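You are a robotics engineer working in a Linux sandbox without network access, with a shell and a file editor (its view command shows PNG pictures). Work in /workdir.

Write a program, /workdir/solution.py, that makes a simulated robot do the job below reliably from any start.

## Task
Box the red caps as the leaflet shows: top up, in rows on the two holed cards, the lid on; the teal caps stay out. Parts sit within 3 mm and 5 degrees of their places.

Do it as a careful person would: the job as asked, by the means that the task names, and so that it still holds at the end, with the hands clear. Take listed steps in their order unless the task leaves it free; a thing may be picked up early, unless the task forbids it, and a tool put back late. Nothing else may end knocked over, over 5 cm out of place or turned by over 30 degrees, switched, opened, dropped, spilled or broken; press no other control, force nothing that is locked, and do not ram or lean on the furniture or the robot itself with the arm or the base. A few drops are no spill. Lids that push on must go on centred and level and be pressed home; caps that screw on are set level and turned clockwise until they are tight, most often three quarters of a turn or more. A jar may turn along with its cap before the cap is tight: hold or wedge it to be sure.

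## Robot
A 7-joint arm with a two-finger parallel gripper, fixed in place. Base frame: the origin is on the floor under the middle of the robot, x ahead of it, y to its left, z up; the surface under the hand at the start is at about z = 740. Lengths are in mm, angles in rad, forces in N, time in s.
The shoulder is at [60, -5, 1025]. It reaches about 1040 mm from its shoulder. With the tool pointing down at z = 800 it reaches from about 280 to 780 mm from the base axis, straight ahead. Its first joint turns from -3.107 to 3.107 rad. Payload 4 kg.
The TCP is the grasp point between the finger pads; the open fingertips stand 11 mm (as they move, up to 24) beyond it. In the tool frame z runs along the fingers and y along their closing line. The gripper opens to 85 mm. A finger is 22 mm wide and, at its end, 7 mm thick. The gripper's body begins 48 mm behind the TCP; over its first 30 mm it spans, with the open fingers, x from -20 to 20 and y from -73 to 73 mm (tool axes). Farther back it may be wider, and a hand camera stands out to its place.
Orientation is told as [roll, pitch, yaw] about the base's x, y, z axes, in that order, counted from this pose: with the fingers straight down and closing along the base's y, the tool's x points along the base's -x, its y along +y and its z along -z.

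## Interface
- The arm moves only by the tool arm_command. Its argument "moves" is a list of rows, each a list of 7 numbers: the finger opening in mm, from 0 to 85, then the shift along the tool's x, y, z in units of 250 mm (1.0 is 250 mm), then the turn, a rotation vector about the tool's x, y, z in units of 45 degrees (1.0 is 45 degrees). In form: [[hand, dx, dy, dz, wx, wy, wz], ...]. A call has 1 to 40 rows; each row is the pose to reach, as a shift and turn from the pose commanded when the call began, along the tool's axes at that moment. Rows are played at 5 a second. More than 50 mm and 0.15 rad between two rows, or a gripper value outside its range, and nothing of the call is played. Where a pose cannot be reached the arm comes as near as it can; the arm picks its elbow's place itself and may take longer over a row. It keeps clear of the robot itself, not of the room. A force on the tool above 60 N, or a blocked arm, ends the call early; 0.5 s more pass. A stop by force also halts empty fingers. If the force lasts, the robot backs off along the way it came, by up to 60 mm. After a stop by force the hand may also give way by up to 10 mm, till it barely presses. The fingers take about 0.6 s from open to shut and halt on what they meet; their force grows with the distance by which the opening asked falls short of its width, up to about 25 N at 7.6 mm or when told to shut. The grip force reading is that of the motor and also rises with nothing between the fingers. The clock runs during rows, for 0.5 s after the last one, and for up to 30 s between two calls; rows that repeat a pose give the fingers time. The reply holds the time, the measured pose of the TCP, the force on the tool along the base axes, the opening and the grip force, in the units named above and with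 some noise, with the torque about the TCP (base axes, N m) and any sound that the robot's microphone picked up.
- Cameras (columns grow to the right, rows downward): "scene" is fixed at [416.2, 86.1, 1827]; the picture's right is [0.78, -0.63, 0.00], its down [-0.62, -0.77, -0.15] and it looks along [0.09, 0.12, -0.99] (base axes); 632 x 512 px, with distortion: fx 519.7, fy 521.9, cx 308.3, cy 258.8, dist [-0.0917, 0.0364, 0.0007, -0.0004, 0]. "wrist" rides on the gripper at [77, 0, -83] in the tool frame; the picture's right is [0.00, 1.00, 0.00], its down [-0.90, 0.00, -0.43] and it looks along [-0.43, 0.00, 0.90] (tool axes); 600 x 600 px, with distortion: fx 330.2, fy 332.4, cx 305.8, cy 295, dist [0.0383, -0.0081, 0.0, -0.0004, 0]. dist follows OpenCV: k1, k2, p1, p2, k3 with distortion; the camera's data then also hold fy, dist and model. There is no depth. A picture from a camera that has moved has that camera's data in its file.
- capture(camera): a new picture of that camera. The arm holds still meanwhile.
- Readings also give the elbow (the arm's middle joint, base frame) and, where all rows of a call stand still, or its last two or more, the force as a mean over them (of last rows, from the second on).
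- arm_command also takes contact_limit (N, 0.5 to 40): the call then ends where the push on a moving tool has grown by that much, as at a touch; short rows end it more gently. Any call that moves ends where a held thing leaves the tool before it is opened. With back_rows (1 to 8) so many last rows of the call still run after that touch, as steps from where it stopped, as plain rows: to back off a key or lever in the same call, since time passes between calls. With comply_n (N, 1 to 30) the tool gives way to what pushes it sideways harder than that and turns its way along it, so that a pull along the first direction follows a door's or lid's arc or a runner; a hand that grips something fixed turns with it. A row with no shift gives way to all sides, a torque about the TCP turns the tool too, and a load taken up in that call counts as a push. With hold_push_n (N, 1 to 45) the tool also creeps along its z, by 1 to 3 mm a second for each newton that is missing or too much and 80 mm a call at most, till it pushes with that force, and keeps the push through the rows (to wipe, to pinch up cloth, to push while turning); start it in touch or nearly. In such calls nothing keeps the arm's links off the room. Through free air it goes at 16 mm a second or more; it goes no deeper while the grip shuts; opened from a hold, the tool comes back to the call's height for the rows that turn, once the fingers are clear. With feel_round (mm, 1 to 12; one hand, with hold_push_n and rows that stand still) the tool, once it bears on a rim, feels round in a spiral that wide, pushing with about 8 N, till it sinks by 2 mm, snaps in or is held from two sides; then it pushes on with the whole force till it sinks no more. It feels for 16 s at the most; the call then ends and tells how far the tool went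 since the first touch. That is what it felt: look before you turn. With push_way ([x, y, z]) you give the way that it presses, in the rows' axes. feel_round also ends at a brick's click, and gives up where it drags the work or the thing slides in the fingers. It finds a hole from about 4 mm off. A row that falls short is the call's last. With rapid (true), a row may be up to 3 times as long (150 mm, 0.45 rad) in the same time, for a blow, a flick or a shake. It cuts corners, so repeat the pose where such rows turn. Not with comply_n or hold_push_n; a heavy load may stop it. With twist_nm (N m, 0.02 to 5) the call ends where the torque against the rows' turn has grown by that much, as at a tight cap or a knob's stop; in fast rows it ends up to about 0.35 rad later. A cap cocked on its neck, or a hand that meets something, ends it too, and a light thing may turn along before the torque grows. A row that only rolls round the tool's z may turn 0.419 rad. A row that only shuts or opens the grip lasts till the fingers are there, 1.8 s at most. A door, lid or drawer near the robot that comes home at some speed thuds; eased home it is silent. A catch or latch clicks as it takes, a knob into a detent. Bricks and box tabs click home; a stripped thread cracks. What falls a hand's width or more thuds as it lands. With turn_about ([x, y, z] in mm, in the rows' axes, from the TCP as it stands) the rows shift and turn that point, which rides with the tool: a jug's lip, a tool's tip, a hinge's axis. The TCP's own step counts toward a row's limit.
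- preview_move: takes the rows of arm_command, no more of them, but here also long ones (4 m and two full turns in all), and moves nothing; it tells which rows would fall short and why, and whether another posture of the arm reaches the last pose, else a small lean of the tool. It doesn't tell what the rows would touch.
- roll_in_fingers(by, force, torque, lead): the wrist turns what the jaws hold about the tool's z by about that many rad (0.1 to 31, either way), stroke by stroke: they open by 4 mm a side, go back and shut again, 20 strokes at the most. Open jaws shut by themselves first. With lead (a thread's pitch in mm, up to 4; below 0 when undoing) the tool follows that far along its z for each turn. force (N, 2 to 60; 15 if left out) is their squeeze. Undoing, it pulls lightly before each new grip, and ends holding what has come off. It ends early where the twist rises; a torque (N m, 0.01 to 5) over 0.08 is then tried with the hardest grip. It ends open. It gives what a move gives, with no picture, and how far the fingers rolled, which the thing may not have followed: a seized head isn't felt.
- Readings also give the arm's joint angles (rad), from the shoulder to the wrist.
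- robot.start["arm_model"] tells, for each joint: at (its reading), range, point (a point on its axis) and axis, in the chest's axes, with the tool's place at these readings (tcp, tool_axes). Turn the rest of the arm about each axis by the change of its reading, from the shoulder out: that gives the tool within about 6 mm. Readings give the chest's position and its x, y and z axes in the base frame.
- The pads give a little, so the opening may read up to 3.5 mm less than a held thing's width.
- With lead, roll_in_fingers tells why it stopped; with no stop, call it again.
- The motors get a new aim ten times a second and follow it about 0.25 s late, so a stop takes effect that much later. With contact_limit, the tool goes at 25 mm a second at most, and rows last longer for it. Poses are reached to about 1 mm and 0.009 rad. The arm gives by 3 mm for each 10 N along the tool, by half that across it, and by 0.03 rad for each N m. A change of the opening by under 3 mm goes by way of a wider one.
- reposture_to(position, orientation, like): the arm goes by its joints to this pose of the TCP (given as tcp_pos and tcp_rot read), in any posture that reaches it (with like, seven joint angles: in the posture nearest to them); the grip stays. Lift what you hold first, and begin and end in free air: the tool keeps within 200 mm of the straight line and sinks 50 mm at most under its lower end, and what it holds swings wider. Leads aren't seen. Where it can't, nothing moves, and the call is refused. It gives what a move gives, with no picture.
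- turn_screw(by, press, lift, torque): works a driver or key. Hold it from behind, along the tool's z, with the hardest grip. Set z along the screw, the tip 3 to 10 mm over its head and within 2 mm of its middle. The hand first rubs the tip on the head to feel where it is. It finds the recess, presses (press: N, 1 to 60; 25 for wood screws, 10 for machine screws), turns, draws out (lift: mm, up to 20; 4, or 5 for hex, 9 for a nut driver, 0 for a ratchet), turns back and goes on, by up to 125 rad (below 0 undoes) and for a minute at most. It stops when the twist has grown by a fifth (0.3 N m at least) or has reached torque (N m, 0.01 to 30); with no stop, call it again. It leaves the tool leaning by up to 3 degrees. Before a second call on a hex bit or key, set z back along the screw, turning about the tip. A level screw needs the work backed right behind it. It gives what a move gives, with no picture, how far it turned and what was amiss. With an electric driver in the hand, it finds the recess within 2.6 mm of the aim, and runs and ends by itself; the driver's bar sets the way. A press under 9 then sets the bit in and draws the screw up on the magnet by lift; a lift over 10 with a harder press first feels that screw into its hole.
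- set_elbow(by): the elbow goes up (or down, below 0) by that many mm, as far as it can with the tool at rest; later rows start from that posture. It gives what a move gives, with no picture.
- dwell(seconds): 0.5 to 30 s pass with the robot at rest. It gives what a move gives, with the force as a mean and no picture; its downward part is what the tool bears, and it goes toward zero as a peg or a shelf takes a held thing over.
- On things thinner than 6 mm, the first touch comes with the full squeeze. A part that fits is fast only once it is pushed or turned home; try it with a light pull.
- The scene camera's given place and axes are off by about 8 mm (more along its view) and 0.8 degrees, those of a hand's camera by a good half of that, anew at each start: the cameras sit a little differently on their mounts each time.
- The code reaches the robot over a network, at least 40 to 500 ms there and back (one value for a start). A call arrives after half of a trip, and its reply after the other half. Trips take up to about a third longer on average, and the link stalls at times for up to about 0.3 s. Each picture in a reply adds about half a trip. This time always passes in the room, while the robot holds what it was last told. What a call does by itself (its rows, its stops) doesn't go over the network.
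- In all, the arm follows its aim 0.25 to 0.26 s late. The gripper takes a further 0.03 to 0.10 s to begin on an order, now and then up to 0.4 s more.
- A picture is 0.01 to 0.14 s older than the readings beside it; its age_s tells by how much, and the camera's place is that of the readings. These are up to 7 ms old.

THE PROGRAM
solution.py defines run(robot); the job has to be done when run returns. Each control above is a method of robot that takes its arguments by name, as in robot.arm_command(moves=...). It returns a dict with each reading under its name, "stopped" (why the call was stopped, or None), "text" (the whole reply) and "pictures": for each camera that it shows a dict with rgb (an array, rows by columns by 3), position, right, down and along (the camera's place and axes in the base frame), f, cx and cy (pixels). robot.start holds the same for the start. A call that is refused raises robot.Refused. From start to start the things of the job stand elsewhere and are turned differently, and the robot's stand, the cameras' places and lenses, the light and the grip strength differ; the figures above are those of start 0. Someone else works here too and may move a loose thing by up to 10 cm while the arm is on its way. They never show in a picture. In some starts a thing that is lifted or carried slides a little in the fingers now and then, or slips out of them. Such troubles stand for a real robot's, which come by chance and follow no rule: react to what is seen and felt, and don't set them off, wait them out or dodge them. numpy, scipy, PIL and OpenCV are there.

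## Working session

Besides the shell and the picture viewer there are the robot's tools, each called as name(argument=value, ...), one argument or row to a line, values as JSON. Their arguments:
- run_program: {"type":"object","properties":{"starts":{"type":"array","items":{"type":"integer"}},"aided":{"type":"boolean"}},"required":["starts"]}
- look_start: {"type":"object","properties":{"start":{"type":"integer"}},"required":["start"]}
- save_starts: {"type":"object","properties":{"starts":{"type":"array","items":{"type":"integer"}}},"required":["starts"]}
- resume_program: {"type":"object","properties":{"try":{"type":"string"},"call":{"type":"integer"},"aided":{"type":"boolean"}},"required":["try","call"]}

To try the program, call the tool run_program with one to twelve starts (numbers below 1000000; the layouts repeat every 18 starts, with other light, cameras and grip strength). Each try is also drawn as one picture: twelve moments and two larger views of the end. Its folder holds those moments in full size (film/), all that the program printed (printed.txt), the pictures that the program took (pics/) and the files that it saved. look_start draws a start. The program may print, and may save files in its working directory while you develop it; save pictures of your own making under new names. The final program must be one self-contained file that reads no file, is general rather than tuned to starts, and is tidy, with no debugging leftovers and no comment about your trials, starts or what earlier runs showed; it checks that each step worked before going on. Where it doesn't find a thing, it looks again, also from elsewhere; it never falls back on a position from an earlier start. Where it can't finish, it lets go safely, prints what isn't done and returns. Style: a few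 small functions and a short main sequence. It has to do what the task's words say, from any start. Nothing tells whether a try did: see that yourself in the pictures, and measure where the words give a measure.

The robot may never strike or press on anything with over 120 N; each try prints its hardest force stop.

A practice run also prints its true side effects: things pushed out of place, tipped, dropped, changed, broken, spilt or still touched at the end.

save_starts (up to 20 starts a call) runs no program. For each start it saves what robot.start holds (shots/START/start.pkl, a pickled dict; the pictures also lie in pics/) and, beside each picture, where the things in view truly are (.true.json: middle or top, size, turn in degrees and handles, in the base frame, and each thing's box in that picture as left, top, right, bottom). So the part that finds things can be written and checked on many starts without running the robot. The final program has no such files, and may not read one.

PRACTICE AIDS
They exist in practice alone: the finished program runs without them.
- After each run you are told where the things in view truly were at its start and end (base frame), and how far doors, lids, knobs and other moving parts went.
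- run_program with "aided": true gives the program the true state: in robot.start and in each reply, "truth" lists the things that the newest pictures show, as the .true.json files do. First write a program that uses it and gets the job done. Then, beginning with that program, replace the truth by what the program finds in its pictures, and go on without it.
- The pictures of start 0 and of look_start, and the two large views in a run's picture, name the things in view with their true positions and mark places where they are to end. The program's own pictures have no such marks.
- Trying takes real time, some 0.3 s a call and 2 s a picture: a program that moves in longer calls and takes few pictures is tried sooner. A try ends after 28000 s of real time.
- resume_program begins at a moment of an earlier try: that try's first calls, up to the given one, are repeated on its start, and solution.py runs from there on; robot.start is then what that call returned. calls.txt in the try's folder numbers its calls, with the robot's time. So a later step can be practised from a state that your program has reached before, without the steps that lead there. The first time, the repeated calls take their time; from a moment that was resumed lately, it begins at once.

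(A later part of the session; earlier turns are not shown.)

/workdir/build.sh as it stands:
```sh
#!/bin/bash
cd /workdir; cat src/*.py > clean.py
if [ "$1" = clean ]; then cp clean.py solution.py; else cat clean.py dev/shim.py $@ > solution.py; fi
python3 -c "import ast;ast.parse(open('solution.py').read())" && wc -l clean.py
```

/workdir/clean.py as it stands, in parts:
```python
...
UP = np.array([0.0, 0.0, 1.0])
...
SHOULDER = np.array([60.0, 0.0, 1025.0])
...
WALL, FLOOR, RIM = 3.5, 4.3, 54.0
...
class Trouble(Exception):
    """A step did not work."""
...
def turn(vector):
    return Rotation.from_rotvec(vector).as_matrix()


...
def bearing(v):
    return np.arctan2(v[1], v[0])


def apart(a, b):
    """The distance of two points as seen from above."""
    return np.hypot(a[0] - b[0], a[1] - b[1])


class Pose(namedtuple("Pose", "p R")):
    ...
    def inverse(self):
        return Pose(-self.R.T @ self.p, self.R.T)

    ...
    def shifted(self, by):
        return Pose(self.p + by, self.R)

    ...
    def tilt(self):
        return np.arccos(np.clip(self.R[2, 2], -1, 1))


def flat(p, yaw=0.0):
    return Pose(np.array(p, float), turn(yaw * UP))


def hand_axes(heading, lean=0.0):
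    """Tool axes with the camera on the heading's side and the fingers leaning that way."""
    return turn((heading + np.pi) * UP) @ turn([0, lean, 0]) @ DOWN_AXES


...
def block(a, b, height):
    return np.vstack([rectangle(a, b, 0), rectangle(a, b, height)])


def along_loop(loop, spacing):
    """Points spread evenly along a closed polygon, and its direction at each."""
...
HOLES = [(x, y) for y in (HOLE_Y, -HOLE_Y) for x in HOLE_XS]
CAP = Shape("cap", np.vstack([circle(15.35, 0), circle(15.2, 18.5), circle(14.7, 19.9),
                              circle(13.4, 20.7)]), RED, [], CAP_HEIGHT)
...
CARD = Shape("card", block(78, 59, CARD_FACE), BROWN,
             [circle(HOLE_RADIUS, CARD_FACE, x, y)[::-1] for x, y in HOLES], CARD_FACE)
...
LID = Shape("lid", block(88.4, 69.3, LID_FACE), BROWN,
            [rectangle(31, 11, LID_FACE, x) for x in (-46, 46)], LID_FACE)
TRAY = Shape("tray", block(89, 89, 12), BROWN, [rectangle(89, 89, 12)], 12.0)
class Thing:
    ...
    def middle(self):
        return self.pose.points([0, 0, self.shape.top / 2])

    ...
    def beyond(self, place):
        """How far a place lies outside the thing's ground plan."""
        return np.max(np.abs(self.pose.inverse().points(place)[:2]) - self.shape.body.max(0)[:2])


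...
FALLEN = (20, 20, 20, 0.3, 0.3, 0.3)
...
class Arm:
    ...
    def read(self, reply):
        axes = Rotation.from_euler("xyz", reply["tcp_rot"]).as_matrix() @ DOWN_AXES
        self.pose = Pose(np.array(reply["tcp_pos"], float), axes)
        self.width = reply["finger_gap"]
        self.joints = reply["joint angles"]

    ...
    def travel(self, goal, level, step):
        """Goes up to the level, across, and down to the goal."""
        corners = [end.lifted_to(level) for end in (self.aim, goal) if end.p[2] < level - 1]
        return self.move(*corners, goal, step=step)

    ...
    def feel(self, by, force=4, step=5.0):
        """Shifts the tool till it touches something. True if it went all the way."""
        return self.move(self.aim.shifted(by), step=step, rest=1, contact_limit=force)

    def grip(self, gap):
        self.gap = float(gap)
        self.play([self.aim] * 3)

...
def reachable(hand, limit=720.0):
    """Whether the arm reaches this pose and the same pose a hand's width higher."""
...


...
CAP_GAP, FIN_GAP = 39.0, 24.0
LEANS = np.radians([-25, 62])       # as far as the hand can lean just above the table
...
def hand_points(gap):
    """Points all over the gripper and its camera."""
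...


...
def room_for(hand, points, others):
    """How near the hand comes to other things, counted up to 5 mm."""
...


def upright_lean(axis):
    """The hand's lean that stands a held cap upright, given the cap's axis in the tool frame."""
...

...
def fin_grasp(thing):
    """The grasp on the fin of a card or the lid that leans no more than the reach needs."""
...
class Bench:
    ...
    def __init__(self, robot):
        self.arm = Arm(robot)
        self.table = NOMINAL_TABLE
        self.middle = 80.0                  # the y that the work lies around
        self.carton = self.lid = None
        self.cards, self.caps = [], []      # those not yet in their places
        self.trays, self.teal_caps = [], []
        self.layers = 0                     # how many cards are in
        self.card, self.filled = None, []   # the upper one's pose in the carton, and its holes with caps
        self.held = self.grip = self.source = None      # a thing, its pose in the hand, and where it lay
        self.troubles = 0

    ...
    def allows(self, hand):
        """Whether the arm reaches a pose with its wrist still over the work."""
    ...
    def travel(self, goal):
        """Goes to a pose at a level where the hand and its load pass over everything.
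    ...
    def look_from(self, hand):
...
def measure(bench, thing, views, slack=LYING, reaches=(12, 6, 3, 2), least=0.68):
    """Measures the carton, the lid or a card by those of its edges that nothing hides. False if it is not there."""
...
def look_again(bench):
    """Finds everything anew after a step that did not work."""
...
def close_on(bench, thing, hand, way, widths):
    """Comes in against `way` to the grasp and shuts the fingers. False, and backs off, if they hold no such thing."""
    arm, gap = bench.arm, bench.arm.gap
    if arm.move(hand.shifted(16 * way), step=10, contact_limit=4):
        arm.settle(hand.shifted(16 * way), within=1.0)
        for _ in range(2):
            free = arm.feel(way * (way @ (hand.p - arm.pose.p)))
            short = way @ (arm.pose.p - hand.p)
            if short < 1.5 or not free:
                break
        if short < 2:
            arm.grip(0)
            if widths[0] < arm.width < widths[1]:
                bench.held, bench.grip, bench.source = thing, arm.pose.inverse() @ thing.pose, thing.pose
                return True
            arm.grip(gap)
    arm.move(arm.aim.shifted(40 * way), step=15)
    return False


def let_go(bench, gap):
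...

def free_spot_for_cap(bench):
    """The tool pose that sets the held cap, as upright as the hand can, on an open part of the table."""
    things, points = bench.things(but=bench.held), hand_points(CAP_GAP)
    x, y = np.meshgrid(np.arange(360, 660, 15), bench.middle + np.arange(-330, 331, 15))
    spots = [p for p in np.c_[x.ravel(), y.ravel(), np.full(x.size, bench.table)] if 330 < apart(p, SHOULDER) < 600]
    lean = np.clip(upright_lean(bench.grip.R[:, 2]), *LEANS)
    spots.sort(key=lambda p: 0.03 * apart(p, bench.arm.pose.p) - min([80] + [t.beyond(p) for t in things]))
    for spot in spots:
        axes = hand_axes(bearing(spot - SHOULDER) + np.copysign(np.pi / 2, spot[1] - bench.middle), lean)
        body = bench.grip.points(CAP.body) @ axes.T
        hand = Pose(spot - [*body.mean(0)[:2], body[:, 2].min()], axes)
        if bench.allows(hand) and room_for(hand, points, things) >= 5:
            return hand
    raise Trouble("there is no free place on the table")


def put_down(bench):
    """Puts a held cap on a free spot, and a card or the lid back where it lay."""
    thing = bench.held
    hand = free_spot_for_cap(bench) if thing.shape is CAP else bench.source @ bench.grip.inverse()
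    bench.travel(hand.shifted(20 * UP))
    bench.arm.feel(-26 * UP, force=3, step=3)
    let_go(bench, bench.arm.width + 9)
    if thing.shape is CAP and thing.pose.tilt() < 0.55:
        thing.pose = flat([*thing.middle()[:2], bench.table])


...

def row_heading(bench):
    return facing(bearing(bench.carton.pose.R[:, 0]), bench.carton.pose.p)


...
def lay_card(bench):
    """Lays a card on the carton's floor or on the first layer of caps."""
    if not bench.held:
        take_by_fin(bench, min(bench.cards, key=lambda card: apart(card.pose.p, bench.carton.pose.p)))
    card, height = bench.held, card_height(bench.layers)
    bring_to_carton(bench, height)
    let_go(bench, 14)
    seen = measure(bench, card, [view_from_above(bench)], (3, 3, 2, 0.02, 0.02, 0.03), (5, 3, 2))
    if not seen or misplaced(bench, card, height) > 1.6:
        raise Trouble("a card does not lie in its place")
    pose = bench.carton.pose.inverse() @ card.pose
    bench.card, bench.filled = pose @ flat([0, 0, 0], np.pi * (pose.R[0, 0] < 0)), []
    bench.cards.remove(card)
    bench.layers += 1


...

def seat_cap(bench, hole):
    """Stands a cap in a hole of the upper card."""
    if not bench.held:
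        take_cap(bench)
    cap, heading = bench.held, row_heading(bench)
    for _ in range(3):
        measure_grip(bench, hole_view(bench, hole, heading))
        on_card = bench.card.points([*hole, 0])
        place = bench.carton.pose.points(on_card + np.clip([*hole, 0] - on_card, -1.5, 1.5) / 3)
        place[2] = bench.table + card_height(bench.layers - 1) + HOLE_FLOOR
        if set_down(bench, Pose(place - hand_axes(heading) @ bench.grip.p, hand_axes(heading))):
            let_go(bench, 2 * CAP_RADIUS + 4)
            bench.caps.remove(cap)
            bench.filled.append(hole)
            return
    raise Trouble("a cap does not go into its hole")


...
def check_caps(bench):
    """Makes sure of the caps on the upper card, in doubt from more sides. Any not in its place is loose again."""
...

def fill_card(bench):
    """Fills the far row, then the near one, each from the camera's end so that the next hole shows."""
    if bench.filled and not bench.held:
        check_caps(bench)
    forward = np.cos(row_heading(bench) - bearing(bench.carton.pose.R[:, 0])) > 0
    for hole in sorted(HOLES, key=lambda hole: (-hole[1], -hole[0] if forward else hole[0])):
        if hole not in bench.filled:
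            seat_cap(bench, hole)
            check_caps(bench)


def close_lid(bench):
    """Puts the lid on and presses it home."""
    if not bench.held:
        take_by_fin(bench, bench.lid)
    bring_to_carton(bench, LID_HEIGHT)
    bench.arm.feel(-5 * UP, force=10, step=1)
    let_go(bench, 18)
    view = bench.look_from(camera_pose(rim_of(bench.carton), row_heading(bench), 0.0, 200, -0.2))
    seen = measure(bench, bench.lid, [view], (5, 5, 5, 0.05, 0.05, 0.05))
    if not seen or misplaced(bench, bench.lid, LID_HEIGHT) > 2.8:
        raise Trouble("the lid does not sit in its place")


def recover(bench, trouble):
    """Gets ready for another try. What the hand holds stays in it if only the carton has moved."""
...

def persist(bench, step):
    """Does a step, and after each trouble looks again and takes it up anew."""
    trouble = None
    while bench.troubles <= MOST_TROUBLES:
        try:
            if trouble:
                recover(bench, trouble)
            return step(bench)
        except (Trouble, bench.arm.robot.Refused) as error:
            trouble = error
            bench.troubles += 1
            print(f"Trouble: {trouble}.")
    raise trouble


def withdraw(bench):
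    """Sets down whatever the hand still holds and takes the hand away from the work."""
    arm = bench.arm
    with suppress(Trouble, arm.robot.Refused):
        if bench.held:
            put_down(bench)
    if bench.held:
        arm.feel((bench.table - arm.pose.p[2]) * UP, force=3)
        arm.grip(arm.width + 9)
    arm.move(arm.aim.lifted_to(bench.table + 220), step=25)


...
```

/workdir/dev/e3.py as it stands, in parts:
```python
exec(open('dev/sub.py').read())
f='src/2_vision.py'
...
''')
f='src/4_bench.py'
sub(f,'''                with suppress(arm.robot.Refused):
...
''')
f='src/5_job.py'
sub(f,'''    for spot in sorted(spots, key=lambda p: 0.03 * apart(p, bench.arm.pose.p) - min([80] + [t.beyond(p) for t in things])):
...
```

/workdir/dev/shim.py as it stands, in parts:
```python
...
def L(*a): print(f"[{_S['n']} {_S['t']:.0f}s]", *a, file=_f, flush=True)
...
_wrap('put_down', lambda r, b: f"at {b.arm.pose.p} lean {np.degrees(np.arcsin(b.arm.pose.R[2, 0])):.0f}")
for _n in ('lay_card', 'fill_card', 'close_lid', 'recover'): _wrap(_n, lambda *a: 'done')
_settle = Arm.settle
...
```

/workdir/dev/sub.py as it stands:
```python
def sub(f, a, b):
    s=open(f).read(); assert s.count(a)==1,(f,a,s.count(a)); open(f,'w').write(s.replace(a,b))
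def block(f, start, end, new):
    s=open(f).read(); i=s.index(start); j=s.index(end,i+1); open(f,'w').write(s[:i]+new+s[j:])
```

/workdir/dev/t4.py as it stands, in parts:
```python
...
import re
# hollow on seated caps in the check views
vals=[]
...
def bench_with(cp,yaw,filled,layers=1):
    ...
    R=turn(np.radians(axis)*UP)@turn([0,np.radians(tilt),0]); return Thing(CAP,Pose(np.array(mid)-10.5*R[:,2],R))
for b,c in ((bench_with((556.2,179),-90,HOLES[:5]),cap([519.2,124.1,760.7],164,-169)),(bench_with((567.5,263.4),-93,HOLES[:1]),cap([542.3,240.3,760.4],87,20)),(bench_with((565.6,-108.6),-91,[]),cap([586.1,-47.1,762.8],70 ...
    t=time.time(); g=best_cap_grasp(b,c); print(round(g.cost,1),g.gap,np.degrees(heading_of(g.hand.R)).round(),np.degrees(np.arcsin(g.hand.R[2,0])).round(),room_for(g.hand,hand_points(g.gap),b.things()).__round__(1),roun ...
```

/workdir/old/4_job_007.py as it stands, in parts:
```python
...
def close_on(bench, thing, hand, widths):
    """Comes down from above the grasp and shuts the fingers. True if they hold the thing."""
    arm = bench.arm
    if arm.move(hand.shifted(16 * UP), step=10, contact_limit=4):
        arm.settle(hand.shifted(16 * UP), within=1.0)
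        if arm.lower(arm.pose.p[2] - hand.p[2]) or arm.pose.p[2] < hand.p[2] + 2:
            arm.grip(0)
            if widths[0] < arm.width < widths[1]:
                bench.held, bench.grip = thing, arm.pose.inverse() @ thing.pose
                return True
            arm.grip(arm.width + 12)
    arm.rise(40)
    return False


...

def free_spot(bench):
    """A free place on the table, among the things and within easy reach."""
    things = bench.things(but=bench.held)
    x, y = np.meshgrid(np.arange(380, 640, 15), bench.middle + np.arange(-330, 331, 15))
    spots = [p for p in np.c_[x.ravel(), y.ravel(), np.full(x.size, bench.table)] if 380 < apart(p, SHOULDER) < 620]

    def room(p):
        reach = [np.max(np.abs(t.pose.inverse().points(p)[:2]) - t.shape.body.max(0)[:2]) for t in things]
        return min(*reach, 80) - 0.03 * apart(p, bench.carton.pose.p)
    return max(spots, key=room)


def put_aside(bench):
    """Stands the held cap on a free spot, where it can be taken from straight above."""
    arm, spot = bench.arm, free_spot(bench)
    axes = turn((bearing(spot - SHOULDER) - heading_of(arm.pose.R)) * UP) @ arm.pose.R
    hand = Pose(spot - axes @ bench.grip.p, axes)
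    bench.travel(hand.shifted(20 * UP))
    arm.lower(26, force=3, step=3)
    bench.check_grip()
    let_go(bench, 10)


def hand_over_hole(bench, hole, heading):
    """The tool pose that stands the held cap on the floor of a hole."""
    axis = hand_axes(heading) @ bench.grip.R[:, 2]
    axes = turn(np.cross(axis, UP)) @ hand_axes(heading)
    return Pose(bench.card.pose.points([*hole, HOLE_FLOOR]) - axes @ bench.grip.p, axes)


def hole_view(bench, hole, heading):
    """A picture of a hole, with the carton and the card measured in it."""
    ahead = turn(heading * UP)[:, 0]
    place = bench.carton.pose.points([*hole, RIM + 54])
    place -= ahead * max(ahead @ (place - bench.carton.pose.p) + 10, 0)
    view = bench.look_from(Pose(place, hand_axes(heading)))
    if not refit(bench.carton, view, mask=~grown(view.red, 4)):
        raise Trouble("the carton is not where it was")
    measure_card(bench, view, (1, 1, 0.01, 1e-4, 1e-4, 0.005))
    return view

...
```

```bash
cd /workdir; cp -r src old/src_013; cat > dev/e4.py <<'E'
exec(open('dev/sub.py').read())
f='src/5_job.py'
sub(f,"bench.held, bench.grip, bench.source = thing, arm.pose.inverse() @ thing.pose, thing.pose","bench.held, bench.grip = thing, arm.pose.inverse() @ thing.pose")
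block(f,'def free_spot_for_cap(','def row_heading(','''def free_spot(bench):
    """The tool pose that sets the held thing, as upright as the hand can, on an open part of the table."""
    things, body = bench.things(but=bench.held), bench.held.shape.body
    load = np.vstack([along_loop(body[body[:, 2] == 0] * k, 8.0)[0] for k in (0.3, 0.65, 1)])
    points = np.vstack([hand_points(CAP_GAP), bench.grip.points(load)])
    x, y = np.meshgrid(np.arange(360, 660, 15), bench.middle + np.arange(-330, 331, 15))
    spots = [p for p in np.c_[x.ravel(), y.ravel(), np.full(x.size, bench.table)] if 330 < apart(p, SHOULDER) < 600]
    wanted = body.max() + 60
    spots.sort(key=lambda p: 0.03 * apart(p, bench.arm.pose.p) - min([wanted] + [t.beyond(p) for t in things]))
    lean = np.clip(upright_lean(bench.grip.R[:, 2]), *LEANS)
    for spot in spots:
        axes = hand_axes(bearing(spot - SHOULDER) + np.copysign(np.pi / 2, spot[1] - bench.middle), lean)
        corners = bench.grip.points(body) @ axes.T
        hand = Pose(spot - [*corners.mean(0)[:2], corners[:, 2].min()], axes)
        if bench.allows(hand) and room_for(hand, points, things) >= 5:
            return hand
    raise Trouble("there is no free place on the table")


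def put_down(bench):
    """Puts a card or the lid back where it lay on the table, if the arm gets there, and all else on a free spot."""
    thing = bench.held
    hand = None if thing.shape is CAP else bench.source @ bench.grip.inverse()
    if hand is None or not reachable(hand, 730):
        hand = free_spot(bench)
    bench.travel(hand.shifted(20 * UP))
    bench.arm.feel(-26 * UP, force=3, step=3)
    let_go(bench, bench.arm.width + 9)
    if thing.shape is CAP and thing.pose.tilt() < 0.55:
        thing.pose = flat([*thing.middle()[:2], bench.table])


def take_by_fin(bench, thing):
    """Picks up a card or the lid."""
    bench.arm.grip(FIN_GAP)
    view = bench.look_from(fin_grasp(thing).shifted(55 * thing.pose.R[:, 2]))
    if not (measure(bench, thing, [view]) or measure(bench, thing, [view], FALLEN, least=0.6)):
        raise Trouble(f"the {thing.shape.name} is not where it was")
    if not close_on(bench, thing, fin_grasp(thing), thing.pose.R[:, 2], (1, 7)):
        raise Trouble(f"the {thing.shape.name} could not be picked up")
    if thing.pose.p[2] < bench.table + 2.5:
        bench.source = thing.pose


''')
sub(f,'''    bench.card, bench.filled = pose @ flat([0, 0, 0], np.pi * (pose.R[0, 0] < 0)), []
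''','''    bench.card, bench.filled, bench.full = pose @ flat([0, 0, 0], np.pi * (pose.R[0, 0] < 0)), [], False
''')
sub(f,'''def fill_card(bench):
    """Fills the far row, then the near one, each from the camera's end so that the next hole shows."""
    if bench.filled and not bench.held:
        check_caps(bench)
''','''def uncover(bench):
    """Takes a card or the lid that has fallen on the carton off it again."""
    for thing in [*bench.cards, bench.lid]:
        if thing.pose.p[2] > bench.table + RIM / 3 and bench.carton.beyond(thing.pose.p) < 60:
            take_by_fin(bench, thing)
            put_down(bench)


def fill_card(bench):
    """Fills the far row, then the near one, each from the camera's end so that the next hole shows."""
    if bench.filled and not bench.held:
        uncover(bench)
        check_caps(bench)
''')
sub(f,'''            seat_cap(bench, hole)
            check_caps(bench)
''','''            seat_cap(bench, hole)
            check_caps(bench)
    bench.full = True
''')
sub(f,'''        raise Trouble("the lid does not sit in its place")
''','''        raise Trouble("the lid does not sit in its place")
    bench.closed = True
''')
block(f,'def persist(','def withdraw(','''def next_step(bench):
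    if bench.layers and not bench.full:
        fill_card(bench)
    elif bench.layers < 2:
        lay_card(bench)
    else:
        close_lid(bench)


def pack(bench):
    """Goes through the steps. After each trouble it looks again and takes up what is still to do."""
    trouble = None
    while not bench.closed:
        try:
            if trouble:
                recover(bench, trouble)
                trouble = None
            next_step(bench)
        except (Trouble, bench.arm.robot.Refused) as error:
            trouble = error
            bench.troubles += 1
            print(f"Trouble: {trouble}.")
            if bench.troubles > MOST_TROUBLES:
                raise


''')
sub(f,'''        for _ in range(2):
            persist(bench, lay_card)
            persist(bench, fill_card)
        persist(bench, close_lid)
''','''        pack(bench)
''')
sub(f,'''        put_down(bench)
    look_again(bench)
''','''        put_down(bench)
    bench.full = False
    look_again(bench)
''')
f='src/4_bench.py'
sub(f,'''        self.held = self.grip = self.source = None      # a thing, its pose in the hand, and where it lay
''','''        self.full = self.closed = False     # whether that card was seen to be full, and the lid to be on
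        self.held = self.grip = None        # a thing, and its pose in the hand
        self.source = None                  # where the card or lid taken last lay on the table
''')
E
python3 dev/e4.py; cat > dev/x_cover.py <<'E'

# ---- practice only: let the second card and the lid fall near the carton
MOST_TROUBLES = 40
_D = {'card': 4, 'lid': 4, 'armed': False}
_btc = bring_to_carton
def bring_to_carton(b, h):
    _D.setdefault('rng', np.random.default_rng([3, int(abs(b.carton.pose.p[1]) * 7), int(b.carton.pose.p[0])]))
    n = b.held.shape.name
    if b.layers and _D[n] > 0 and _S['t'] < 2900: _D[n] -= 1; _D['armed'] = True
    return _btc(b, h)
def _hook(kw):
    b = _S['b']
    if not (_D['armed'] and b.held and len(kw['moves']) > 6): return kw
    _D['armed'] = False
    rows = kw['moves']
    at = [apart((b.arm.aim @ Pose(np.array(r[1:4]) * 250, turn(np.array(r[4:]) * np.pi / 4)) @ b.grip).p, b.carton.pose.p) for r in rows]
    ks = [k for k in range(2, len(rows)) if at[k] < 125] or [len(rows) - 1]
    k = int(_D['rng'].choice(ks))
    rest = [list(r) for r in (rows[k:] + [rows[-1]] * 8)[:4]]
    new = rows[:k] + [[b.arm.width + 10] + r[1:] for r in rest] + [[0] + rest[-1][1:]] * 4
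    L('DROP', b.held.shape.name, 'row', k, 'of', len(rows), 'off', round(at[k]))
    return dict(kw, moves=new)
_S['hook'] = _hook
E
./build.sh dev/x_cover.py; awk 'length>120' clean.py; python3 - <<'E'
exec(open('/workdir/dev/t4.py').read().split('# hollow on')[0])
src=open('/workdir/dev/t4.py').read()
exec(src[src.index('class A'):src.index('for b,c in')])
class Ar: pose=flat([560,100,850])
for shape in (CAP,CARD,LID):
    b=bench_with((565.6,108.6),-90,HOLES);b.arm=Ar;b.trays=[Thing(TRAY,flat([575,y,740])) for y in (-100,320)]
    b.caps=[Thing(CAP,flat([x,y,740])) for x,y in ((400,-100),(380,350),(450,420))]
    b.held=Thing(shape,flat([0,0,0]));b.grip=Pose(np.array([0,0,35.]),hand_axes(0).T@turn(np.pi/2*UP))
    t=time.time();h=free_spot(b);print(shape.name,(h@b.grip).p,(h@b.grip).tilt(),time.time()-t)
E
```

```text
1324 clean.py
cap [420.   93.6 740. ] 0.0 0.3881497383117676
card [360.  138.6 740. ] 0.0 0.42845845222473145
lid [360.  138.6 740. ] 0.0 0.40519285202026367
```

```bash
cd /workdir; cat > dev/e5.py <<'E'
exec(open('dev/sub.py').read())
f='src/5_job.py'
sub(f,'''    hand = None if thing.shape is CAP else bench.source @ bench.grip.inverse()
    if hand is None or not reachable(hand, 730):
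''','''    hand = bench.source @ bench.grip.inverse() if bench.source and thing.shape is not CAP else None
    if not (hand and reachable(hand, 730)):
''')
sub(f,"if thing.pose.p[2] > bench.table + RIM / 3 and bench.carton.beyond(thing.pose.p) < 60:","if thing.pose.p[2] > bench.table + RIM / 3:")
E
python3 dev/e5.py; sed -i "s/for _n in ('lay_card', 'fill_card', 'close_lid', 'recover')/for _n in ('lay_card', 'fill_card', 'close_lid', 'recover', 'uncover')/" dev/shim.py; ./build.sh dev/x_cover.py
```

```text
1324 clean.py
```

run_program(
  starts=[0,1,2,3,4,5,7,10,15,16],
  aided=true,
)

```text
start 0: the program ran to its end; ended at 1808 s after 948 calls; force stops 0; side effects: none; picture: runs/014_start0/film.png
truly, at the start (base frame, mm): cap carton middle [578.0, 199.0, 767.0], turned -88.0 degrees; holed card middle [753.0, 420.0, 752.0], turned -90.0 degrees; drained cap middle [406.0, 285.0, 750.0], turned -3.0 degrees; drained cap middle [454.0, 145.0, 750.0], turned -42.0 degrees; drained cap middle [643.0, 440.0, 754.0], turned -115.0 degrees; drained cap middle [377.0, 349.0, 750.0], turned -172.0 degrees; drained cap middle [377.0, 475.0, 750.0], turned -73.0 degrees; drained cap middle [636.0, 561.0, 750.0], turned -30.0 degrees; drained cap middle [519.0, 506.0, 750.0], turned 137.0 degrees; drained cap middle [874.0, 419.0, 750.0], turned -174.0 degrees; holed card middle [747.0, 0.0, 752.0], turned -91.0 degrees; drained cap middle [617.0, -101.0, 754.0], turned 48.0 degrees; drained cap middle [375.0, -50.0, 750.0], turned -12.0 degrees; drained cap middle [453.0, -1.0, 750.0], turned -119.0 degrees; drained cap middle [379.0, 112.0, 750.0], turned 16.0 degrees; drained cap middle [411.0, -160.0, 750.0], turned 179.0 degrees
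truly, at the end (base frame, mm): carton lid middle [580.0, 198.0, 798.0], turned -87.0 degrees; drained cap middle [574.0, 342.0, 754.0], turned 110.0 degrees; drained cap middle [522.0, -35.0, 754.0], turned -50.0 degrees; draining tray middle [575.0, -35.0, 746.0], turned -90.0 degrees; draining tray middle [575.0, 395.0, 746.0], turned -90.0 degrees; cap packing leaflet middle [942.0, 132.0, 873.0], turned -90.0 degrees
Trouble: a card slipped out of the fingers.
Trouble: a card slipped out of the fingers.
Trouble: a card slipped out of the fingers.
Trouble: a card slipped out of the fingers.
Trouble: a lid slipped out of the fingers.
Trouble: a lid slipped out of the fingers.
Trouble: a lid slipped out of the fingers.
Trouble: a lid slipped out of the fingers.
Done: both cards and all 16 red caps are in the carton, and the lid is on.

start 1: the program ran to its end; ended at 1264 s after 692 calls; force stops 0; side effects: none; picture: runs/014_start1/film.png
truly, at the start (base frame, mm): cap carton middle [621.0, 63.0, 767.0], turned 94.0 degrees; holed card middle [800.0, 268.0, 752.0], turned -94.0 degrees; drained cap middle [561.0, 265.0, 754.0], turned -91.0 degrees; drained cap middle [734.0, 467.0, 750.0], turned 39.0 degrees; drained cap middle [476.0, -2.0, 750.0], turned -33.0 degrees; drained cap middle [402.0, 113.0, 750.0], turned 133.0 degrees; drained cap middle [408.0, 221.0, 750.0], turned 49.0 degrees; drained cap middle [679.0, 298.0, 754.0], turned -121.0 degrees; drained cap middle [612.0, 483.0, 750.0], turned -39.0 degrees; drained cap middle [347.0, 237.0, 750.0], turned 42.0 degrees; holed card middle [798.0, -121.0, 752.0], turned -90.0 degrees; drained cap middle [477.0, 136.0, 750.0], turned -40.0 degrees; drained cap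 middle [516.0, -224.0, 750.0], turned -159.0 degrees; drained cap middle [363.0, -103.0, 750.0], turned 69.0 degrees; drained cap middle [639.0, -280.0, 750.0], turned -47.0 degrees; drained cap middle [455.0, -216.0, 750.0], turned 166.0 degrees
truly, at the end (base frame, mm): cap carton middle [624.0, 63.0, 767.0], turned 92.0 degrees; carton lid middle [625.0, 64.0, 798.0], turned -88.0 degrees; drained cap middle [572.0, -135.0, 754.0], turned -50.0 degrees; draining tray middle [625.0, -135.0, 746.0], turned -90.0 degrees; drained cap middle [624.0, 242.0, 754.0], turned 110.0 degrees; draining tray middle [625.0, 295.0, 746.0], turned -90.0 degrees; cap packing leaflet middle [982.0, 86.0, 873.0], turned -90.0 degrees
Trouble: a lid slipped out of the fingers.
Trouble: a lid slipped out of the fingers.
Trouble: a lid slipped out of the fingers.
Trouble: a lid slipped out of the fingers.
Done: both cards and all 16 red caps are in the carton, and the lid is on.

start 2: the program ran to its end; ended at 1783 s after 949 calls; force stops 0; side effects: none; picture: runs/014_start2/film.png
truly, at the start (base frame, mm): cap carton middle [555.0, 179.0, 767.0], turned -91.0 degrees; holed card middle [760.0, 400.0, 752.0], turned -90.0 degrees; drained cap middle [398.0, 399.0, 750.0], turned -10.0 degrees; drained cap middle [475.0, 459.0, 750.0], turned 162.0 degrees; drained cap middle [538.0, 519.0, 750.0], turned -34.0 degrees; drained cap middle [563.0, 424.0, 754.0], turned -110.0 degrees; drained cap middle [439.0, 169.0, 750.0], turned -158.0 degrees; drained cap middle [409.0, 345.0, 750.0], turned 3.0 degrees; drained cap middle [637.0, 389.0, 754.0], turned -171.0 degrees; drained cap middle [634.0, 339.0, 754.0], turned -131.0 degrees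; holed card middle [757.0, -35.0, 752.0], turned -88.0 degrees; drained cap middle [430.0, 56.0, 750.0], turned 60.0 degrees; drained cap middle [354.0, 41.0, 750.0], turned 57.0 degrees; drained cap middle [431.0, -138.0, 750.0], turned -154.0 degrees; drained cap middle [642.0, -99.0, 754.0], turned 1.0 degrees; drained cap middle [445.0, -65.0, 750.0], turned 2.0 degrees
truly, at the end (base frame, mm): cap carton middle [558.0, 179.0, 767.0], turned -91.0 degrees; carton lid middle [559.0, 179.0, 798.0], turned -91.0 degrees; drained cap middle [526.0, -31.0, 754.0], turned -49.0 degrees; drained cap middle [581.0, 339.0, 754.0], turned 109.0 degrees; draining tray middle [579.0, -30.0, 746.0], turned -89.0 degrees; draining tray middle [583.0, 392.0, 746.0], turned -91.0 degrees; cap packing leaflet middle [934.0, 180.0, 873.0], turned -90.0 degrees
Trouble: the card could not be picked up.
Trouble: a card slipped out of the fingers.
Trouble: a card slipped out of the fingers.
Trouble: a card slipped out of the fingers.
Trouble: a card slipped out of the fingers.
Trouble: a lid slipped out of the fingers.
Trouble: a lid slipped out of the fingers.
Trouble: a lid slipped out of the fingers.
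Trouble: a lid slipped out of the fingers.
Done: both cards and all 16 red caps are in the carton, and the lid is on.

start 3: the program ran to its end; ended at 1950 s after 1031 calls; force stops 0; side effects: none; picture: runs/014_start3/film.png
truly, at the start (base frame, mm): cap carton middle [622.0, 60.0, 767.0], turned -92.0 degrees; holed card middle [812.0, 289.0, 752.0], turned -89.0 degrees; drained cap middle [749.0, 440.0, 750.0], turned 96.0 degrees; drained cap middle [606.0, 309.0, 754.0], turned -29.0 degrees; drained cap middle [573.0, 245.0, 754.0], turned -10.0 degrees; drained cap middle [444.0, 237.0, 750.0], turned 149.0 degrees; drained cap middle [501.0, 289.0, 750.0], turned 59.0 degrees; drained cap middle [677.0, 304.0, 754.0], turned -99.0 degrees; drained cap middle [465.0, 140.0, 750.0], turned -104.0 degrees; drained cap middle [489.0, 359.0, 750.0], turned 89.0 degrees; holed card middle [801.0, -109.0, 752.0], turned -83.0 degrees; drained cap middle [422.0, -91.0, 750.0], turned 0.0 degrees; drained cap middle [459.0, -15.0, 750.0], turned 52.0 degrees; drained cap middle [460.0, 89.0, 750.0], turned 91.0 degrees; drained cap middle [671.0, -283.0, 750.0], turned 93.0 degrees; drained cap middle [664.0, -202.0, 754.0], turned -57.0 degrees
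truly, at the end (base frame, mm): cap carton middle [623.0, 59.0, 767.0], turned -93.0 degrees; carton lid middle [623.0, 59.0, 798.0], turned -92.0 degrees; draining tray middle [625.0, -135.0, 746.0], turned -90.0 degrees; drained cap middle [624.0, 242.0, 754.0], turned 110.0 degrees; draining tray middle [625.0, 295.0, 746.0], turned -90.0 degrees; cap packing leaflet middle [990.0, 96.0, 873.0], turned -91.0 degrees
Trouble: a card slipped out of the fingers.
Trouble: a card slipped out of the fingers.
Trouble: a card slipped out of the fingers.
Trouble: a card slipped out of the fingers.
Trouble: a card slipped out of the fingers.
Trouble: a lid slipped out of the fingers.
Trouble: a lid slipped out of the fingers.
Trouble: a lid slipped out of the fingers.
Trouble: a lid slipped out of the fingers.
Done: both cards and all 16 red caps are in the carton, and the lid is on.

start 4: the program ran to its end; ended at 2055 s after 995 calls; force stops 0; side effects: none; picture: runs/014_start4/film.png
truly, at the start (base frame, mm): cap carton middle [567.0, 263.0, 767.0], turned -93.0 degrees; holed card middle [780.0, 528.0, 752.0], turned -73.0 degrees; drained cap middle [378.0, 511.0, 750.0], turned -174.0 degrees; drained cap middle [489.0, 638.0, 750.0], turned -88.0 degrees; drained cap middle [414.0, 586.0, 750.0], turned -42.0 degrees; drained cap middle [580.0, 644.0, 750.0], turned -64.0 degrees; drained cap middle [379.0, 339.0, 750.0], turned 158.0 degrees; drained cap middle [442.0, 307.0, 750.0], turned -50.0 degrees; drained cap middle [549.0, 497.0, 754.0], turned 127.0 degrees; drained cap middle [554.0, 556.0, 754.0], turned -85.0 degrees; holed card middle [757.0, 83.0, 752.0], turned -92.0 degrees; drained cap middle [459.0, 208.0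, 750.0], turned -143.0 degrees; drained cap middle [582.0, 90.0, 754.0], turned -141.0 degrees; drained cap middle [388.0, -42.0, 750.0], turned -173.0 degrees; drained cap middle [629.0, -90.0, 750.0], turned -155.0 degrees; drained cap middle [643.0, 78.0, 754.0], turned -54.0 degrees
truly, at the end (base frame, mm): carton lid middle [567.0, 270.0, 798.0], turned 86.0 degrees; drained cap middle [522.0, 65.0, 754.0], turned -50.0 degrees; draining tray middle [575.0, 65.0, 746.0], turned -90.0 degrees; drained cap middle [574.0, 442.0, 754.0], turned 110.0 degrees; draining tray middle [575.0, 495.0, 746.0], turned -90.0 degrees; cap packing leaflet middle [938.0, 199.0, 873.0], turned -89.0 degrees
Trouble: a card slipped out of the fingers.
Trouble: a card slipped out of the fingers.
Trouble: a card slipped out of the fingers.
Trouble: a card slipped out of the fingers.
Trouble: a lid slipped out of the fingers.
Trouble: a lid slipped out of the fingers.
Trouble: a lid slipped out of the fingers.
Trouble: a lid slipped out of the fingers.
Done: both cards and all 16 red caps are in the carton, and the lid is on.

start 5: the program ran to its end; ended at 2072 s after 984 calls; force stops 0; side effects: none; picture: runs/014_start5/film.png
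truly, at the start (base frame, mm): cap carton middle [557.0, 106.0, 767.0], turned -91.0 degrees; holed card middle [752.0, 339.0, 752.0], turned -85.0 degrees; drained cap middle [628.0, 310.0, 754.0], turned 110.0 degrees; drained cap middle [582.0, 463.0, 750.0], turned 7.0 degrees; drained cap middle [581.0, 374.0, 754.0], turned -132.0 degrees; drained cap middle [510.0, 401.0, 754.0], turned 18.0 degrees; drained cap middle [365.0, 283.0, 750.0], turned 139.0 degrees; drained cap middle [665.0, 515.0, 750.0], turned -9.0 degrees; drained cap middle [412.0, 457.0, 750.0], turned 107.0 degrees; drained cap middle [377.0, 366.0, 750.0], turned 87.0 degrees; holed card middle [777.0, -204.0, 752.0], turned 180.0 degrees; drained cap middle [590.0, -231.0, 750.0], turned 150.0 degrees; drained cap middle [428.0, -130.0, 750.0], turned -147.0 degrees; drained cap middle [401.0, 200.0, 750.0], turned -164.0 degrees; drained cap middle [780.0, -53.0, 750.0], turned -11.0 degrees; drained cap middle [636.0, -38.0, 754.0], turned -82.0 degrees
truly, at the end (base frame, mm): carton lid middle [558.0, 107.0, 798.0], turned -91.0 degrees; drained cap middle [522.0, -85.0, 754.0], turned -50.0 degrees; draining tray middle [575.0, -85.0, 746.0], turned -90.0 degrees; drained cap middle [574.0, 292.0, 754.0], turned 110.0 degrees; draining tray middle [575.0, 345.0, 746.0], turned -90.0 degrees; cap packing leaflet middle [934.0, 130.0, 873.0], turned -90.0 degrees
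Trouble: a card slipped out of the fingers.
Trouble: a card slipped out of the fingers.
Trouble: a card slipped out of the fingers.
Trouble: a card slipped out of the fingers.
Trouble: a card slipped out of the fingers.
Trouble: a lid slipped out of the fingers.
Trouble: a lid slipped out of the fingers.
Trouble: a lid slipped out of the fingers.
Trouble: a lid slipped out of the fingers.
Done: both cards and all 16 red caps are in the carton, and the lid is on.

start 7: the program ran to its end; ended at 1969 s after 980 calls; force stops 0; side effects: none; picture: runs/014_start7/film.png
truly, at the start (base frame, mm): cap carton middle [573.0, 190.0, 767.0], turned -93.0 degrees; holed card middle [756.0, 390.0, 752.0], turned -91.0 degrees; drained cap middle [471.0, 332.0, 750.0], turned 75.0 degrees; drained cap middle [563.0, 561.0, 750.0], turned -29.0 degrees; drained cap middle [367.0, 284.0, 750.0], turned -99.0 degrees; drained cap middle [567.0, 409.0, 754.0], turned 59.0 degrees; drained cap middle [641.0, 438.0, 754.0], turned 127.0 degrees; drained cap middle [683.0, 526.0, 750.0], turned 4.0 degrees; drained cap middle [619.0, 505.0, 750.0], turned 14.0 degrees; drained cap middle [656.0, 362.0, 754.0], turned 167.0 degrees; holed card middle [747.0, -59.0, 752.0], turned -96.0 degrees; drained cap middle [425.0, 320.0, 750.0], turned 120.0 degrees; drained cap middle [657.0, -212.0, 750.0], turned 165.0 degrees; drained cap middle [578.0, -172.0, 750.0], turned 12.0 degrees; drained cap middle [356.0, 38.0, 750.0], turned 168.0 degrees; drained cap middle [428.0, 94.0, 750.0], turned -70.0 degrees
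truly, at the end (base frame, mm): cap carton middle [575.0, 188.0, 767.0], turned -94.0 degrees; carton lid middle [576.0, 189.0, 798.0], turned -94.0 degrees; drained cap middle [584.0, 336.0, 754.0], turned 109.0 degrees; drained cap middle [522.0, -35.0, 754.0], turned -50.0 degrees; draining tray middle [575.0, -35.0, 746.0], turned -90.0 degrees; draining tray middle [586.0, 389.0, 746.0], turned -91.0 degrees; cap packing leaflet middle [934.0, 180.0, 873.0], turned -90.0 degrees
Trouble: a card slipped out of the fingers.
Trouble: a card slipped out of the fingers.
Trouble: a card slipped out of the fingers.
Trouble: a card slipped out of the fingers.
Trouble: the lid could not be picked up.
Trouble: a lid slipped out of the fingers.
Trouble: a lid slipped out of the fingers.
Trouble: a lid slipped out of the fingers.
Trouble: a lid slipped out of the fingers.
Done: both cards and all 16 red caps are in the carton, and the lid is on.

start 10: the program ran to its end; ended at 2317 s after 1014 calls; force stops 0; side effects: none; picture: runs/014_start10/film.png
truly, at the start (base frame, mm): cap carton middle [552.0, 252.0, 767.0], turned 6.0 degrees; holed card middle [753.0, 454.0, 752.0], turned -100.0 degrees; drained cap middle [628.0, 583.0, 750.0], turned -145.0 degrees; drained cap middle [355.0, 425.0, 750.0], turned -156.0 degrees; drained cap middle [391.0, 488.0, 750.0], turned -177.0 degrees; drained cap middle [574.0, 448.0, 754.0], turned -14.0 degrees; drained cap middle [761.0, 583.0, 750.0], turned 93.0 degrees; drained cap middle [441.0, 573.0, 750.0], turned -107.0 degrees; drained cap middle [644.0, 418.0, 754.0], turned -30.0 degrees; drained cap middle [335.0, 360.0, 750.0], turned -100.0 degrees; holed card middle [742.0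, -9.0, 752.0], turned -88.0 degrees; drained cap middle [606.0, -128.0, 750.0], turned 36.0 degrees; drained cap middle [639.0, 126.0, 750.0], turned 31.0 degrees; drained cap middle [389.0, 312.0, 750.0], turned -145.0 degrees; drained cap middle [514.0, 71.0, 754.0], turned -101.0 degrees; drained cap middle [392.0, 220.0, 750.0], turned -135.0 degrees
truly, at the end (base frame, mm): carton lid middle [553.0, 252.0, 798.0], turned -174.0 degrees; drained cap middle [574.0, 392.0, 754.0], turned 110.0 degrees; draining tray middle [575.0, 445.0, 746.0], turned -90.0 degrees; drained cap middle [522.0, 14.0, 754.0], turned -50.0 degrees; draining tray middle [576.0, 14.0, 746.0], turned -90.0 degrees; cap packing leaflet middle [941.0, 227.0, 873.0], turned -89.0 degrees
Trouble: a card slipped out of the fingers.
Trouble: a card slipped out of the fingers.
Trouble: a card slipped out of the fingers.
Trouble: a card slipped out of the fingers.
Trouble: a lid slipped out of the fingers.
Trouble: a lid slipped out of the fingers.
Trouble: a lid slipped out of the fingers.
Trouble: a lid slipped out of the fingers.
Done: both cards and all 16 red caps are in the carton, and the lid is on.

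start 15: the program ran to its end; ended at 2149 s after 1035 calls; force stops 0; side effects: none; picture: runs/014_start15/film.png
truly, at the start (base frame, mm): cap carton middle [448.0, 116.0, 767.0], turned 167.0 degrees; holed card middle [808.0, 373.0, 752.0], turned -94.0 degrees; drained cap middle [571.0, 502.0, 750.0], turned -116.0 degrees; drained cap middle [675.0, 295.0, 754.0], turned -165.0 degrees; drained cap middle [536.0, 230.0, 750.0], turned 91.0 degrees; drained cap middle [682.0, 356.0, 754.0], turned 24.0 degrees; drained cap middle [638.0, 118.0, 750.0], turned 131.0 degrees; drained cap middle [700.0, 489.0, 750.0], turned -122.0 degrees; drained cap middle [415.0, 266.0, 750.0], turned -93.0 degrees; drained cap middle [642.0, 514.0, 750.0], turned -106.0 degrees; holed card middle [827.0, -152.0, 752.0], turned -96.0 degrees; drained cap middle [392.0, -58.0, 750.0], turned -46.0 degrees; drained cap middle [686.0, -56.0, 754.0], turned -157.0 degrees; drained cap middle [618.0, 42.0, 750.0], turned 149.0 degrees; drained cap middle [454.0, 2.0, 750.0], turned 8.0 degrees; drained cap middle [721.0, -240.0, 750.0], turned 23.0 degrees
truly, at the end (base frame, mm): cap carton middle [448.0, 115.0, 767.0], turned 166.0 degrees; carton lid middle [448.0, 116.0, 798.0], turned 166.0 degrees; drained cap middle [624.0, 292.0, 754.0], turned 110.0 degrees; draining tray middle [625.0, -85.0, 746.0], turned -90.0 degrees; draining tray middle [625.0, 345.0, 746.0], turned -90.0 degrees
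Trouble: a card slipped out of the fingers.
Trouble: a card slipped out of the fingers.
Trouble: a card slipped out of the fingers.
Trouble: a card slipped out of the fingers.
Trouble: the card is not where it was.
Trouble: a lid slipped out of the fingers.
Trouble: a lid slipped out of the fingers.
Trouble: a lid slipped out of the fingers.
Trouble: a lid slipped out of the fingers.
Done: both cards and all 16 red caps are in the carton, and the lid is on.

start 16: the program ran to its end; ended at 3750 s after 1775 calls; force stops 0; side effects: none; picture: runs/014_start16/film.png
truly, at the start (base frame, mm): cap carton middle [572.0, 230.0, 767.0], turned -95.0 degrees; holed card middle [757.0, 445.0, 752.0], turned -92.0 degrees; drained cap middle [735.0, 606.0, 750.0], turned -37.0 degrees; drained cap middle [369.0, 310.0, 750.0], turned 23.0 degrees; drained cap middle [511.0, 410.0, 754.0], turned -92.0 degrees; drained cap middle [446.0, 571.0, 750.0], turned 35.0 degrees; drained cap middle [380.0, 394.0, 750.0], turned 41.0 degrees; drained cap middle [551.0, 612.0, 750.0], turned 126.0 degrees; drained cap middle [507.0, 488.0, 754.0], turned 145.0 degrees; drained cap middle [639.0, 417.0, 754.0], turned -68.0 degrees; holed card middle [747.0, 9.0, 752.0], turned -91.0 degrees; drained cap middle [459.0, 310.0, 750.0], turned 144.0 degrees; drained cap middle [421.0, 48.0, 750.0], turned 72.0 degrees; drained cap middle [366.0, -76.0, 750.0], turned 172.0 degrees; drained cap middle [616.0, -41.0, 754.0], turned -19.0 degrees; drained cap middle [701.0, -117.0, 750.0], turned 5.0 degrees
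truly, at the end (base frame, mm): cap carton middle [572.0, 231.0, 767.0], turned -95.0 degrees; holed card middle [577.0, 294.0, 801.0], turned -95.0 degrees; drained cap middle [735.0, 606.0, 750.0], turned -37.0 degrees; drained cap middle [592.0, 173.0, 757.0], turned -94.0 degrees; drained cap middle [446.0, 571.0, 750.0], turned 35.0 degrees; drained cap middle [544.0, 213.0, 757.0], turned 41.0 degrees; drained cap middle [551.0, 612.0, 750.0], turned 126.0 degrees; drained cap middle [541.0, 178.0, 757.0], turned 145.0 degrees; drained cap middle [639.0, 417.0, 754.0], turned -68.0 degrees; holed card middle [572.0, 231.0, 756.0], turned -95.0 degrees; drained cap middle [366.0, -76.0, 750.0], turned 172.0 degrees; drained cap middle [616.0, -41.0, 754.0], turned -19.0 degrees; drained cap middle [595.0, 208.0, 757.0], turned 20.0 degrees; drained cap middle [583.0, -143.0, 750.0], turned -82.0 degrees; carton lid middle [744.0, 237.0, 760.0], turned -85.0 degrees; drained cap middle [574.0, 392.0, 754.0], turned 110.0 degrees
Trouble: a card slipped out of the fingers.
Trouble: the card could not be picked up.
Trouble: the card could not be picked up.
Trouble: the card could not be picked up.
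Trouble: the card could not be picked up.
Trouble: the card could not be picked up.
Trouble: the card could not be picked up.
Trouble: the card could not be picked up.
Trouble: the card could not be picked up.
Trouble: the card could not be picked up.
Trouble: the card could not be picked up.
Trouble: the card could not be picked up.
Trouble: the card could not be picked up.
Trouble: the card could not be picked up.
Trouble: the card could not be picked up.
Trouble: the card could not be picked up.
Trouble: the card could not be picked up.
Trouble: the card could not be picked up.
Trouble: the card could not be picked up.
Trouble: the card could not be picked up.
Trouble: the card could not be picked up.
Trouble: the card could not be picked up.
Trouble: the card could not be picked up.
Trouble: the card could not be picked up.
Trouble: the card could not be picked up.
Trouble: the card could not be picked up.
Trouble: the card could not be picked up.
Trouble: the card could not be picked up.
Trouble: the card could not be picked up.
Trouble: the card could not be picked up.
Trouble: the card could not be picked up.
Trouble: the card could not be picked up.
Trouble: the card could not be picked up.
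Trouble: the card could not be picked up.
Trouble: the card could not be picked up.
Trouble: the card could not be picked up.
Trouble: the card could not be picked up.
Trouble: the card could not be picked up.
Trouble: the card could not be picked up.
Trouble: the card could not be picked up.
Trouble: the card could not be picked up.
Not done: the card could not be picked up. 1 of 2 cards and 8 of 16 caps are in; the lid is not on.
```

```bash
cd /workdir; grep -A75 "DROP card" runs/014_start16/dbg.txt | grep -v -E "^\S+ \S+   pic (4|5[0-9]) .*zzz" | cut -c1-200 | grep -v "  pic .* 10[0-9][0-9]\.[0-9 ]\] q" | head -70
```

```text
[253 508s] DROP card row 12 of 20 off 50
[254 513s] lay_card raised Trouble('a card slipped out of the fingers')
[273 542s] refit carton True ag 0.77 [572.  231.1 739.7] r[  0.    0.  -95.5] true [572.0, 231.0, 767.0] -95.0 tilt 0
[273 542s] relocate_carton True carton mid [572.  231.1 766.7] tilt 0 axis -145 yaw -96 true [572.0, 231.0, 767.0] -95.0 tilt 0
[276 548s]   pic 44 [571.6 229.8 928.7] q [ 0.4  0.7  0.2  1.3 -0.3  1.2  1.7]
[279 553s]   pic 45 [595.1 241.5 926.3] q [ 0.7  0.8  0.6  1.1 -0.4  1.3  0.3]
[282 559s]   pic 46 [571.4 231.9 929.2] q [ 1.   0.8  1.   1.3 -0.5  1.3 -1.1]
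[282 559s] refit carton True ag 0.76 [571.9 230.7 739.5] r[  0.    0.  -95.5] true [572.0, 231.0, 767.0] -95.0 tilt 0
[282 559s] relocate_carton True carton mid [571.9 230.7 766.5] tilt 0 axis -139 yaw -96 true [572.0, 231.0, 767.0] -95.0 tilt 0
[282 559s] refit card False ag 0.05 [507.3 237.2 823.5] r[-0.2 -0.1 84.7]
[282 559s] refit card False ag 0.07 [507.3 237.2 823.5] r[-0.2 -0.1 84.7]
[282 559s] refit card False ag 0.30 [571.9 230.7 767.2] r[  0.    0.  -95.5] true [572.0, 231.0, 756.0] -95.0 tilt 0
[282 559s] refit card True ag 0.89 [571.9 224.8 768.2] r[  0.3  16.8 -94.5] true [572.0, 231.0, 756.0] -95.0 tilt 0
[282 559s] refit lid True ag 0.95 [744.1 236.8 740.3] r[-0.  -0.  95.3]
[282 559s] look_again caps 8 + 8 trays 2 teal 2
    carton mid [571.9 230.7 766.5] tilt 0 axis -139 yaw -96 true [572.0, 231.0, 767.0] -95.0 tilt 0
    lid mid [744.1 236.8 749.8] tilt 0 axis -161 yaw 95
    card mid [571.9 224.  771.1] tilt 17 axis -96 yaw -95 true [572.0, 231.0, 756.0] -95.0 tilt 0
    true tilted [('holed card', [577.0, 294.0, 801.0], 17)]
[282 559s] recover done
[286 586s]   pic 47 [568.6 198.7 852.4] q [ 0.5  0.7  0.5  1.6 -0.8  1.   0.2]
[286 586s] refit card True ag 0.82 [572.3 224.8 768.3] r[  0.3  16.8 -94.6] true [572.0, 231.0, 756.0] -95.0 tilt 0
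[287 590s]   settle 1.0 0 [-0.3 -0.2 -0. ][-3  1 -4] > [-0.3 -0.2 -0. ][-3  1 -4]
[291 597s] close_on False card at [572.3 224.8 768.3] err [ -2.3 -13.2  37.4] w 24.1 head -5 lean 0
[291 597s] uncover raised Trouble('the card could not be picked up')
[291 597s] fill_card raised Trouble('the card could not be picked up')
[295 604s]   pic 48 [ 394.3  -65.3 1101.5] q [ 0.5 -0.   0.7  1.7 -0.   1.4  0.4]
[310 627s] refit carton True ag 0.70 [572.1 231.3 739.9] r[  0.    0.  -95.5] true [572.0, 231.0, 767.0] -95.0 tilt 0
[310 627s] relocate_carton True carton mid [572.1 231.3 766.9] tilt 0 axis -141 yaw -96 true [572.0, 231.0, 767.0] -95.0 tilt 0
[313 633s]   pic 54 [572.5 230.  929.6] q [ 0.4  0.7  0.1  1.3 -0.3  1.2  1.6]
[316 639s]   pic 55 [595.3 242.1 927.1] q [ 0.7  0.8  0.5  1.1 -0.4  1.3  0.2]
[319 644s]   pic 56 [570.8 232.2 929.5] q [ 1.   0.8  1.   1.3 -0.5  1.3 -1.1]
[319 644s] refit carton True ag 0.75 [571.9 230.9 739.3] r[  0.    0.  -95.5] true [572.0, 231.0, 767.0] -95.0 tilt 0
[319 644s] relocate_carton True carton mid [571.9 230.9 766.3] tilt 0 axis -139 yaw -96 true [572.0, 231.0, 767.0] -95.0 tilt 0
[319 644s] refit card True ag 0.89 [572.  225.  768.3] r[  0.3  16.8 -94.5] true [572.0, 231.0, 756.0] -95.0 tilt 0
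[319 644s] refit lid True ag 0.97 [744.2 237.  740.3] r[-0.  -0.  95.3]
[319 644s] look_again caps 8 + 8 trays 2 teal 1
    carton mid [571.9 230.9 766.3] tilt 0 axis -139 yaw -96 true [572.0, 231.0, 767.0] -95.0 tilt 0
    lid mid [744.2 237.  749.8] tilt 0 axis -151 yaw 95
    card mid [571.9 224.2 771.1] tilt 17 axis -96 yaw -95 true [572.0, 231.0, 756.0] -95.0 tilt 0
    true tilted [('holed card', [577.0, 294.0, 801.0], 17)]
[319 644s] recover done
[323 664s]   pic 57 [568.4 199.9 852.3] q [ 0.5  0.7  0.4  1.6 -0.7  1.   0.2]
[323 664s] refit card True ag 0.83 [571.9 225.  768.2] r[  0.3  16.8 -94.6] true [572.0, 231.0, 756.0] -95.0 tilt 0
[325 669s]   settle 1.0 1 [-1.4 -0.4 -0.2][-1  6 -4] > [-0.1  0.1  0.2][-3 -2 -4]
[329 676s] close_on False card at [571.9 225.  768.2] err [ -0.6 -12.3  38.3] w 24.2 head -5 lean 0
[329 676s] uncover raised Trouble('the card could not be picked up')
[329 676s] fill_card raised Trouble('the card could not be picked up')
[348 710s] refit carton True ag 0.72 [572.1 231.1 739.6] r[  0.    0.  -95.5] true [572.0, 231.0, 767.0] -95.0 tilt 0
[348 710s] relocate_carton True carton mid [572.1 231.1 766.6] tilt 0 axis -141 yaw -96 true [572.0, 231.0, 767.0] -95.0 tilt 0
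[351 714s]   pic 64 [571.4 230.7 929.9] q [ 0.4  0.7  0.1  1.3 -0.3  1.2  1.7]
[354 720s]   pic 65 [595.5 241.1 926.5] q [ 0.7  0.8  0.6  1.1 -0.4  1.3  0.3]
[357 726s]   pic 66 [570.8 231.9 928.8] q [ 1.   0.8  1.   1.3 -0.5  1.3 -1.1]
[357 726s] refit carton True ag 0.74 [571.8 230.9 739.4] r[  0.    0.  -95.5] true [572.0, 231.0, 767.0] -95.0 tilt 0
[357 726s] relocate_carton True carton mid [571.8 230.9 766.4] tilt 0 axis -143 yaw -96 true [572.0, 231.0, 767.0] -95.0 tilt 0
[357 726s] refit card True ag 0.91 [571.9 225.  768.2] r[  0.3  16.8 -94.6] true [572.0, 231.0, 756.0] -95.0 tilt 0
[357 726s] refit lid True ag 0.94 [744.2 236.9 740.1] r[-0.  -0.  95.3]
[357 726s] look_again caps 8 + 8 trays 2 teal 1
    carton mid [571.8 230.9 766.4] tilt 0 axis -143 yaw -96 true [572.0, 231.0, 767.0] -95.0 tilt 0
```

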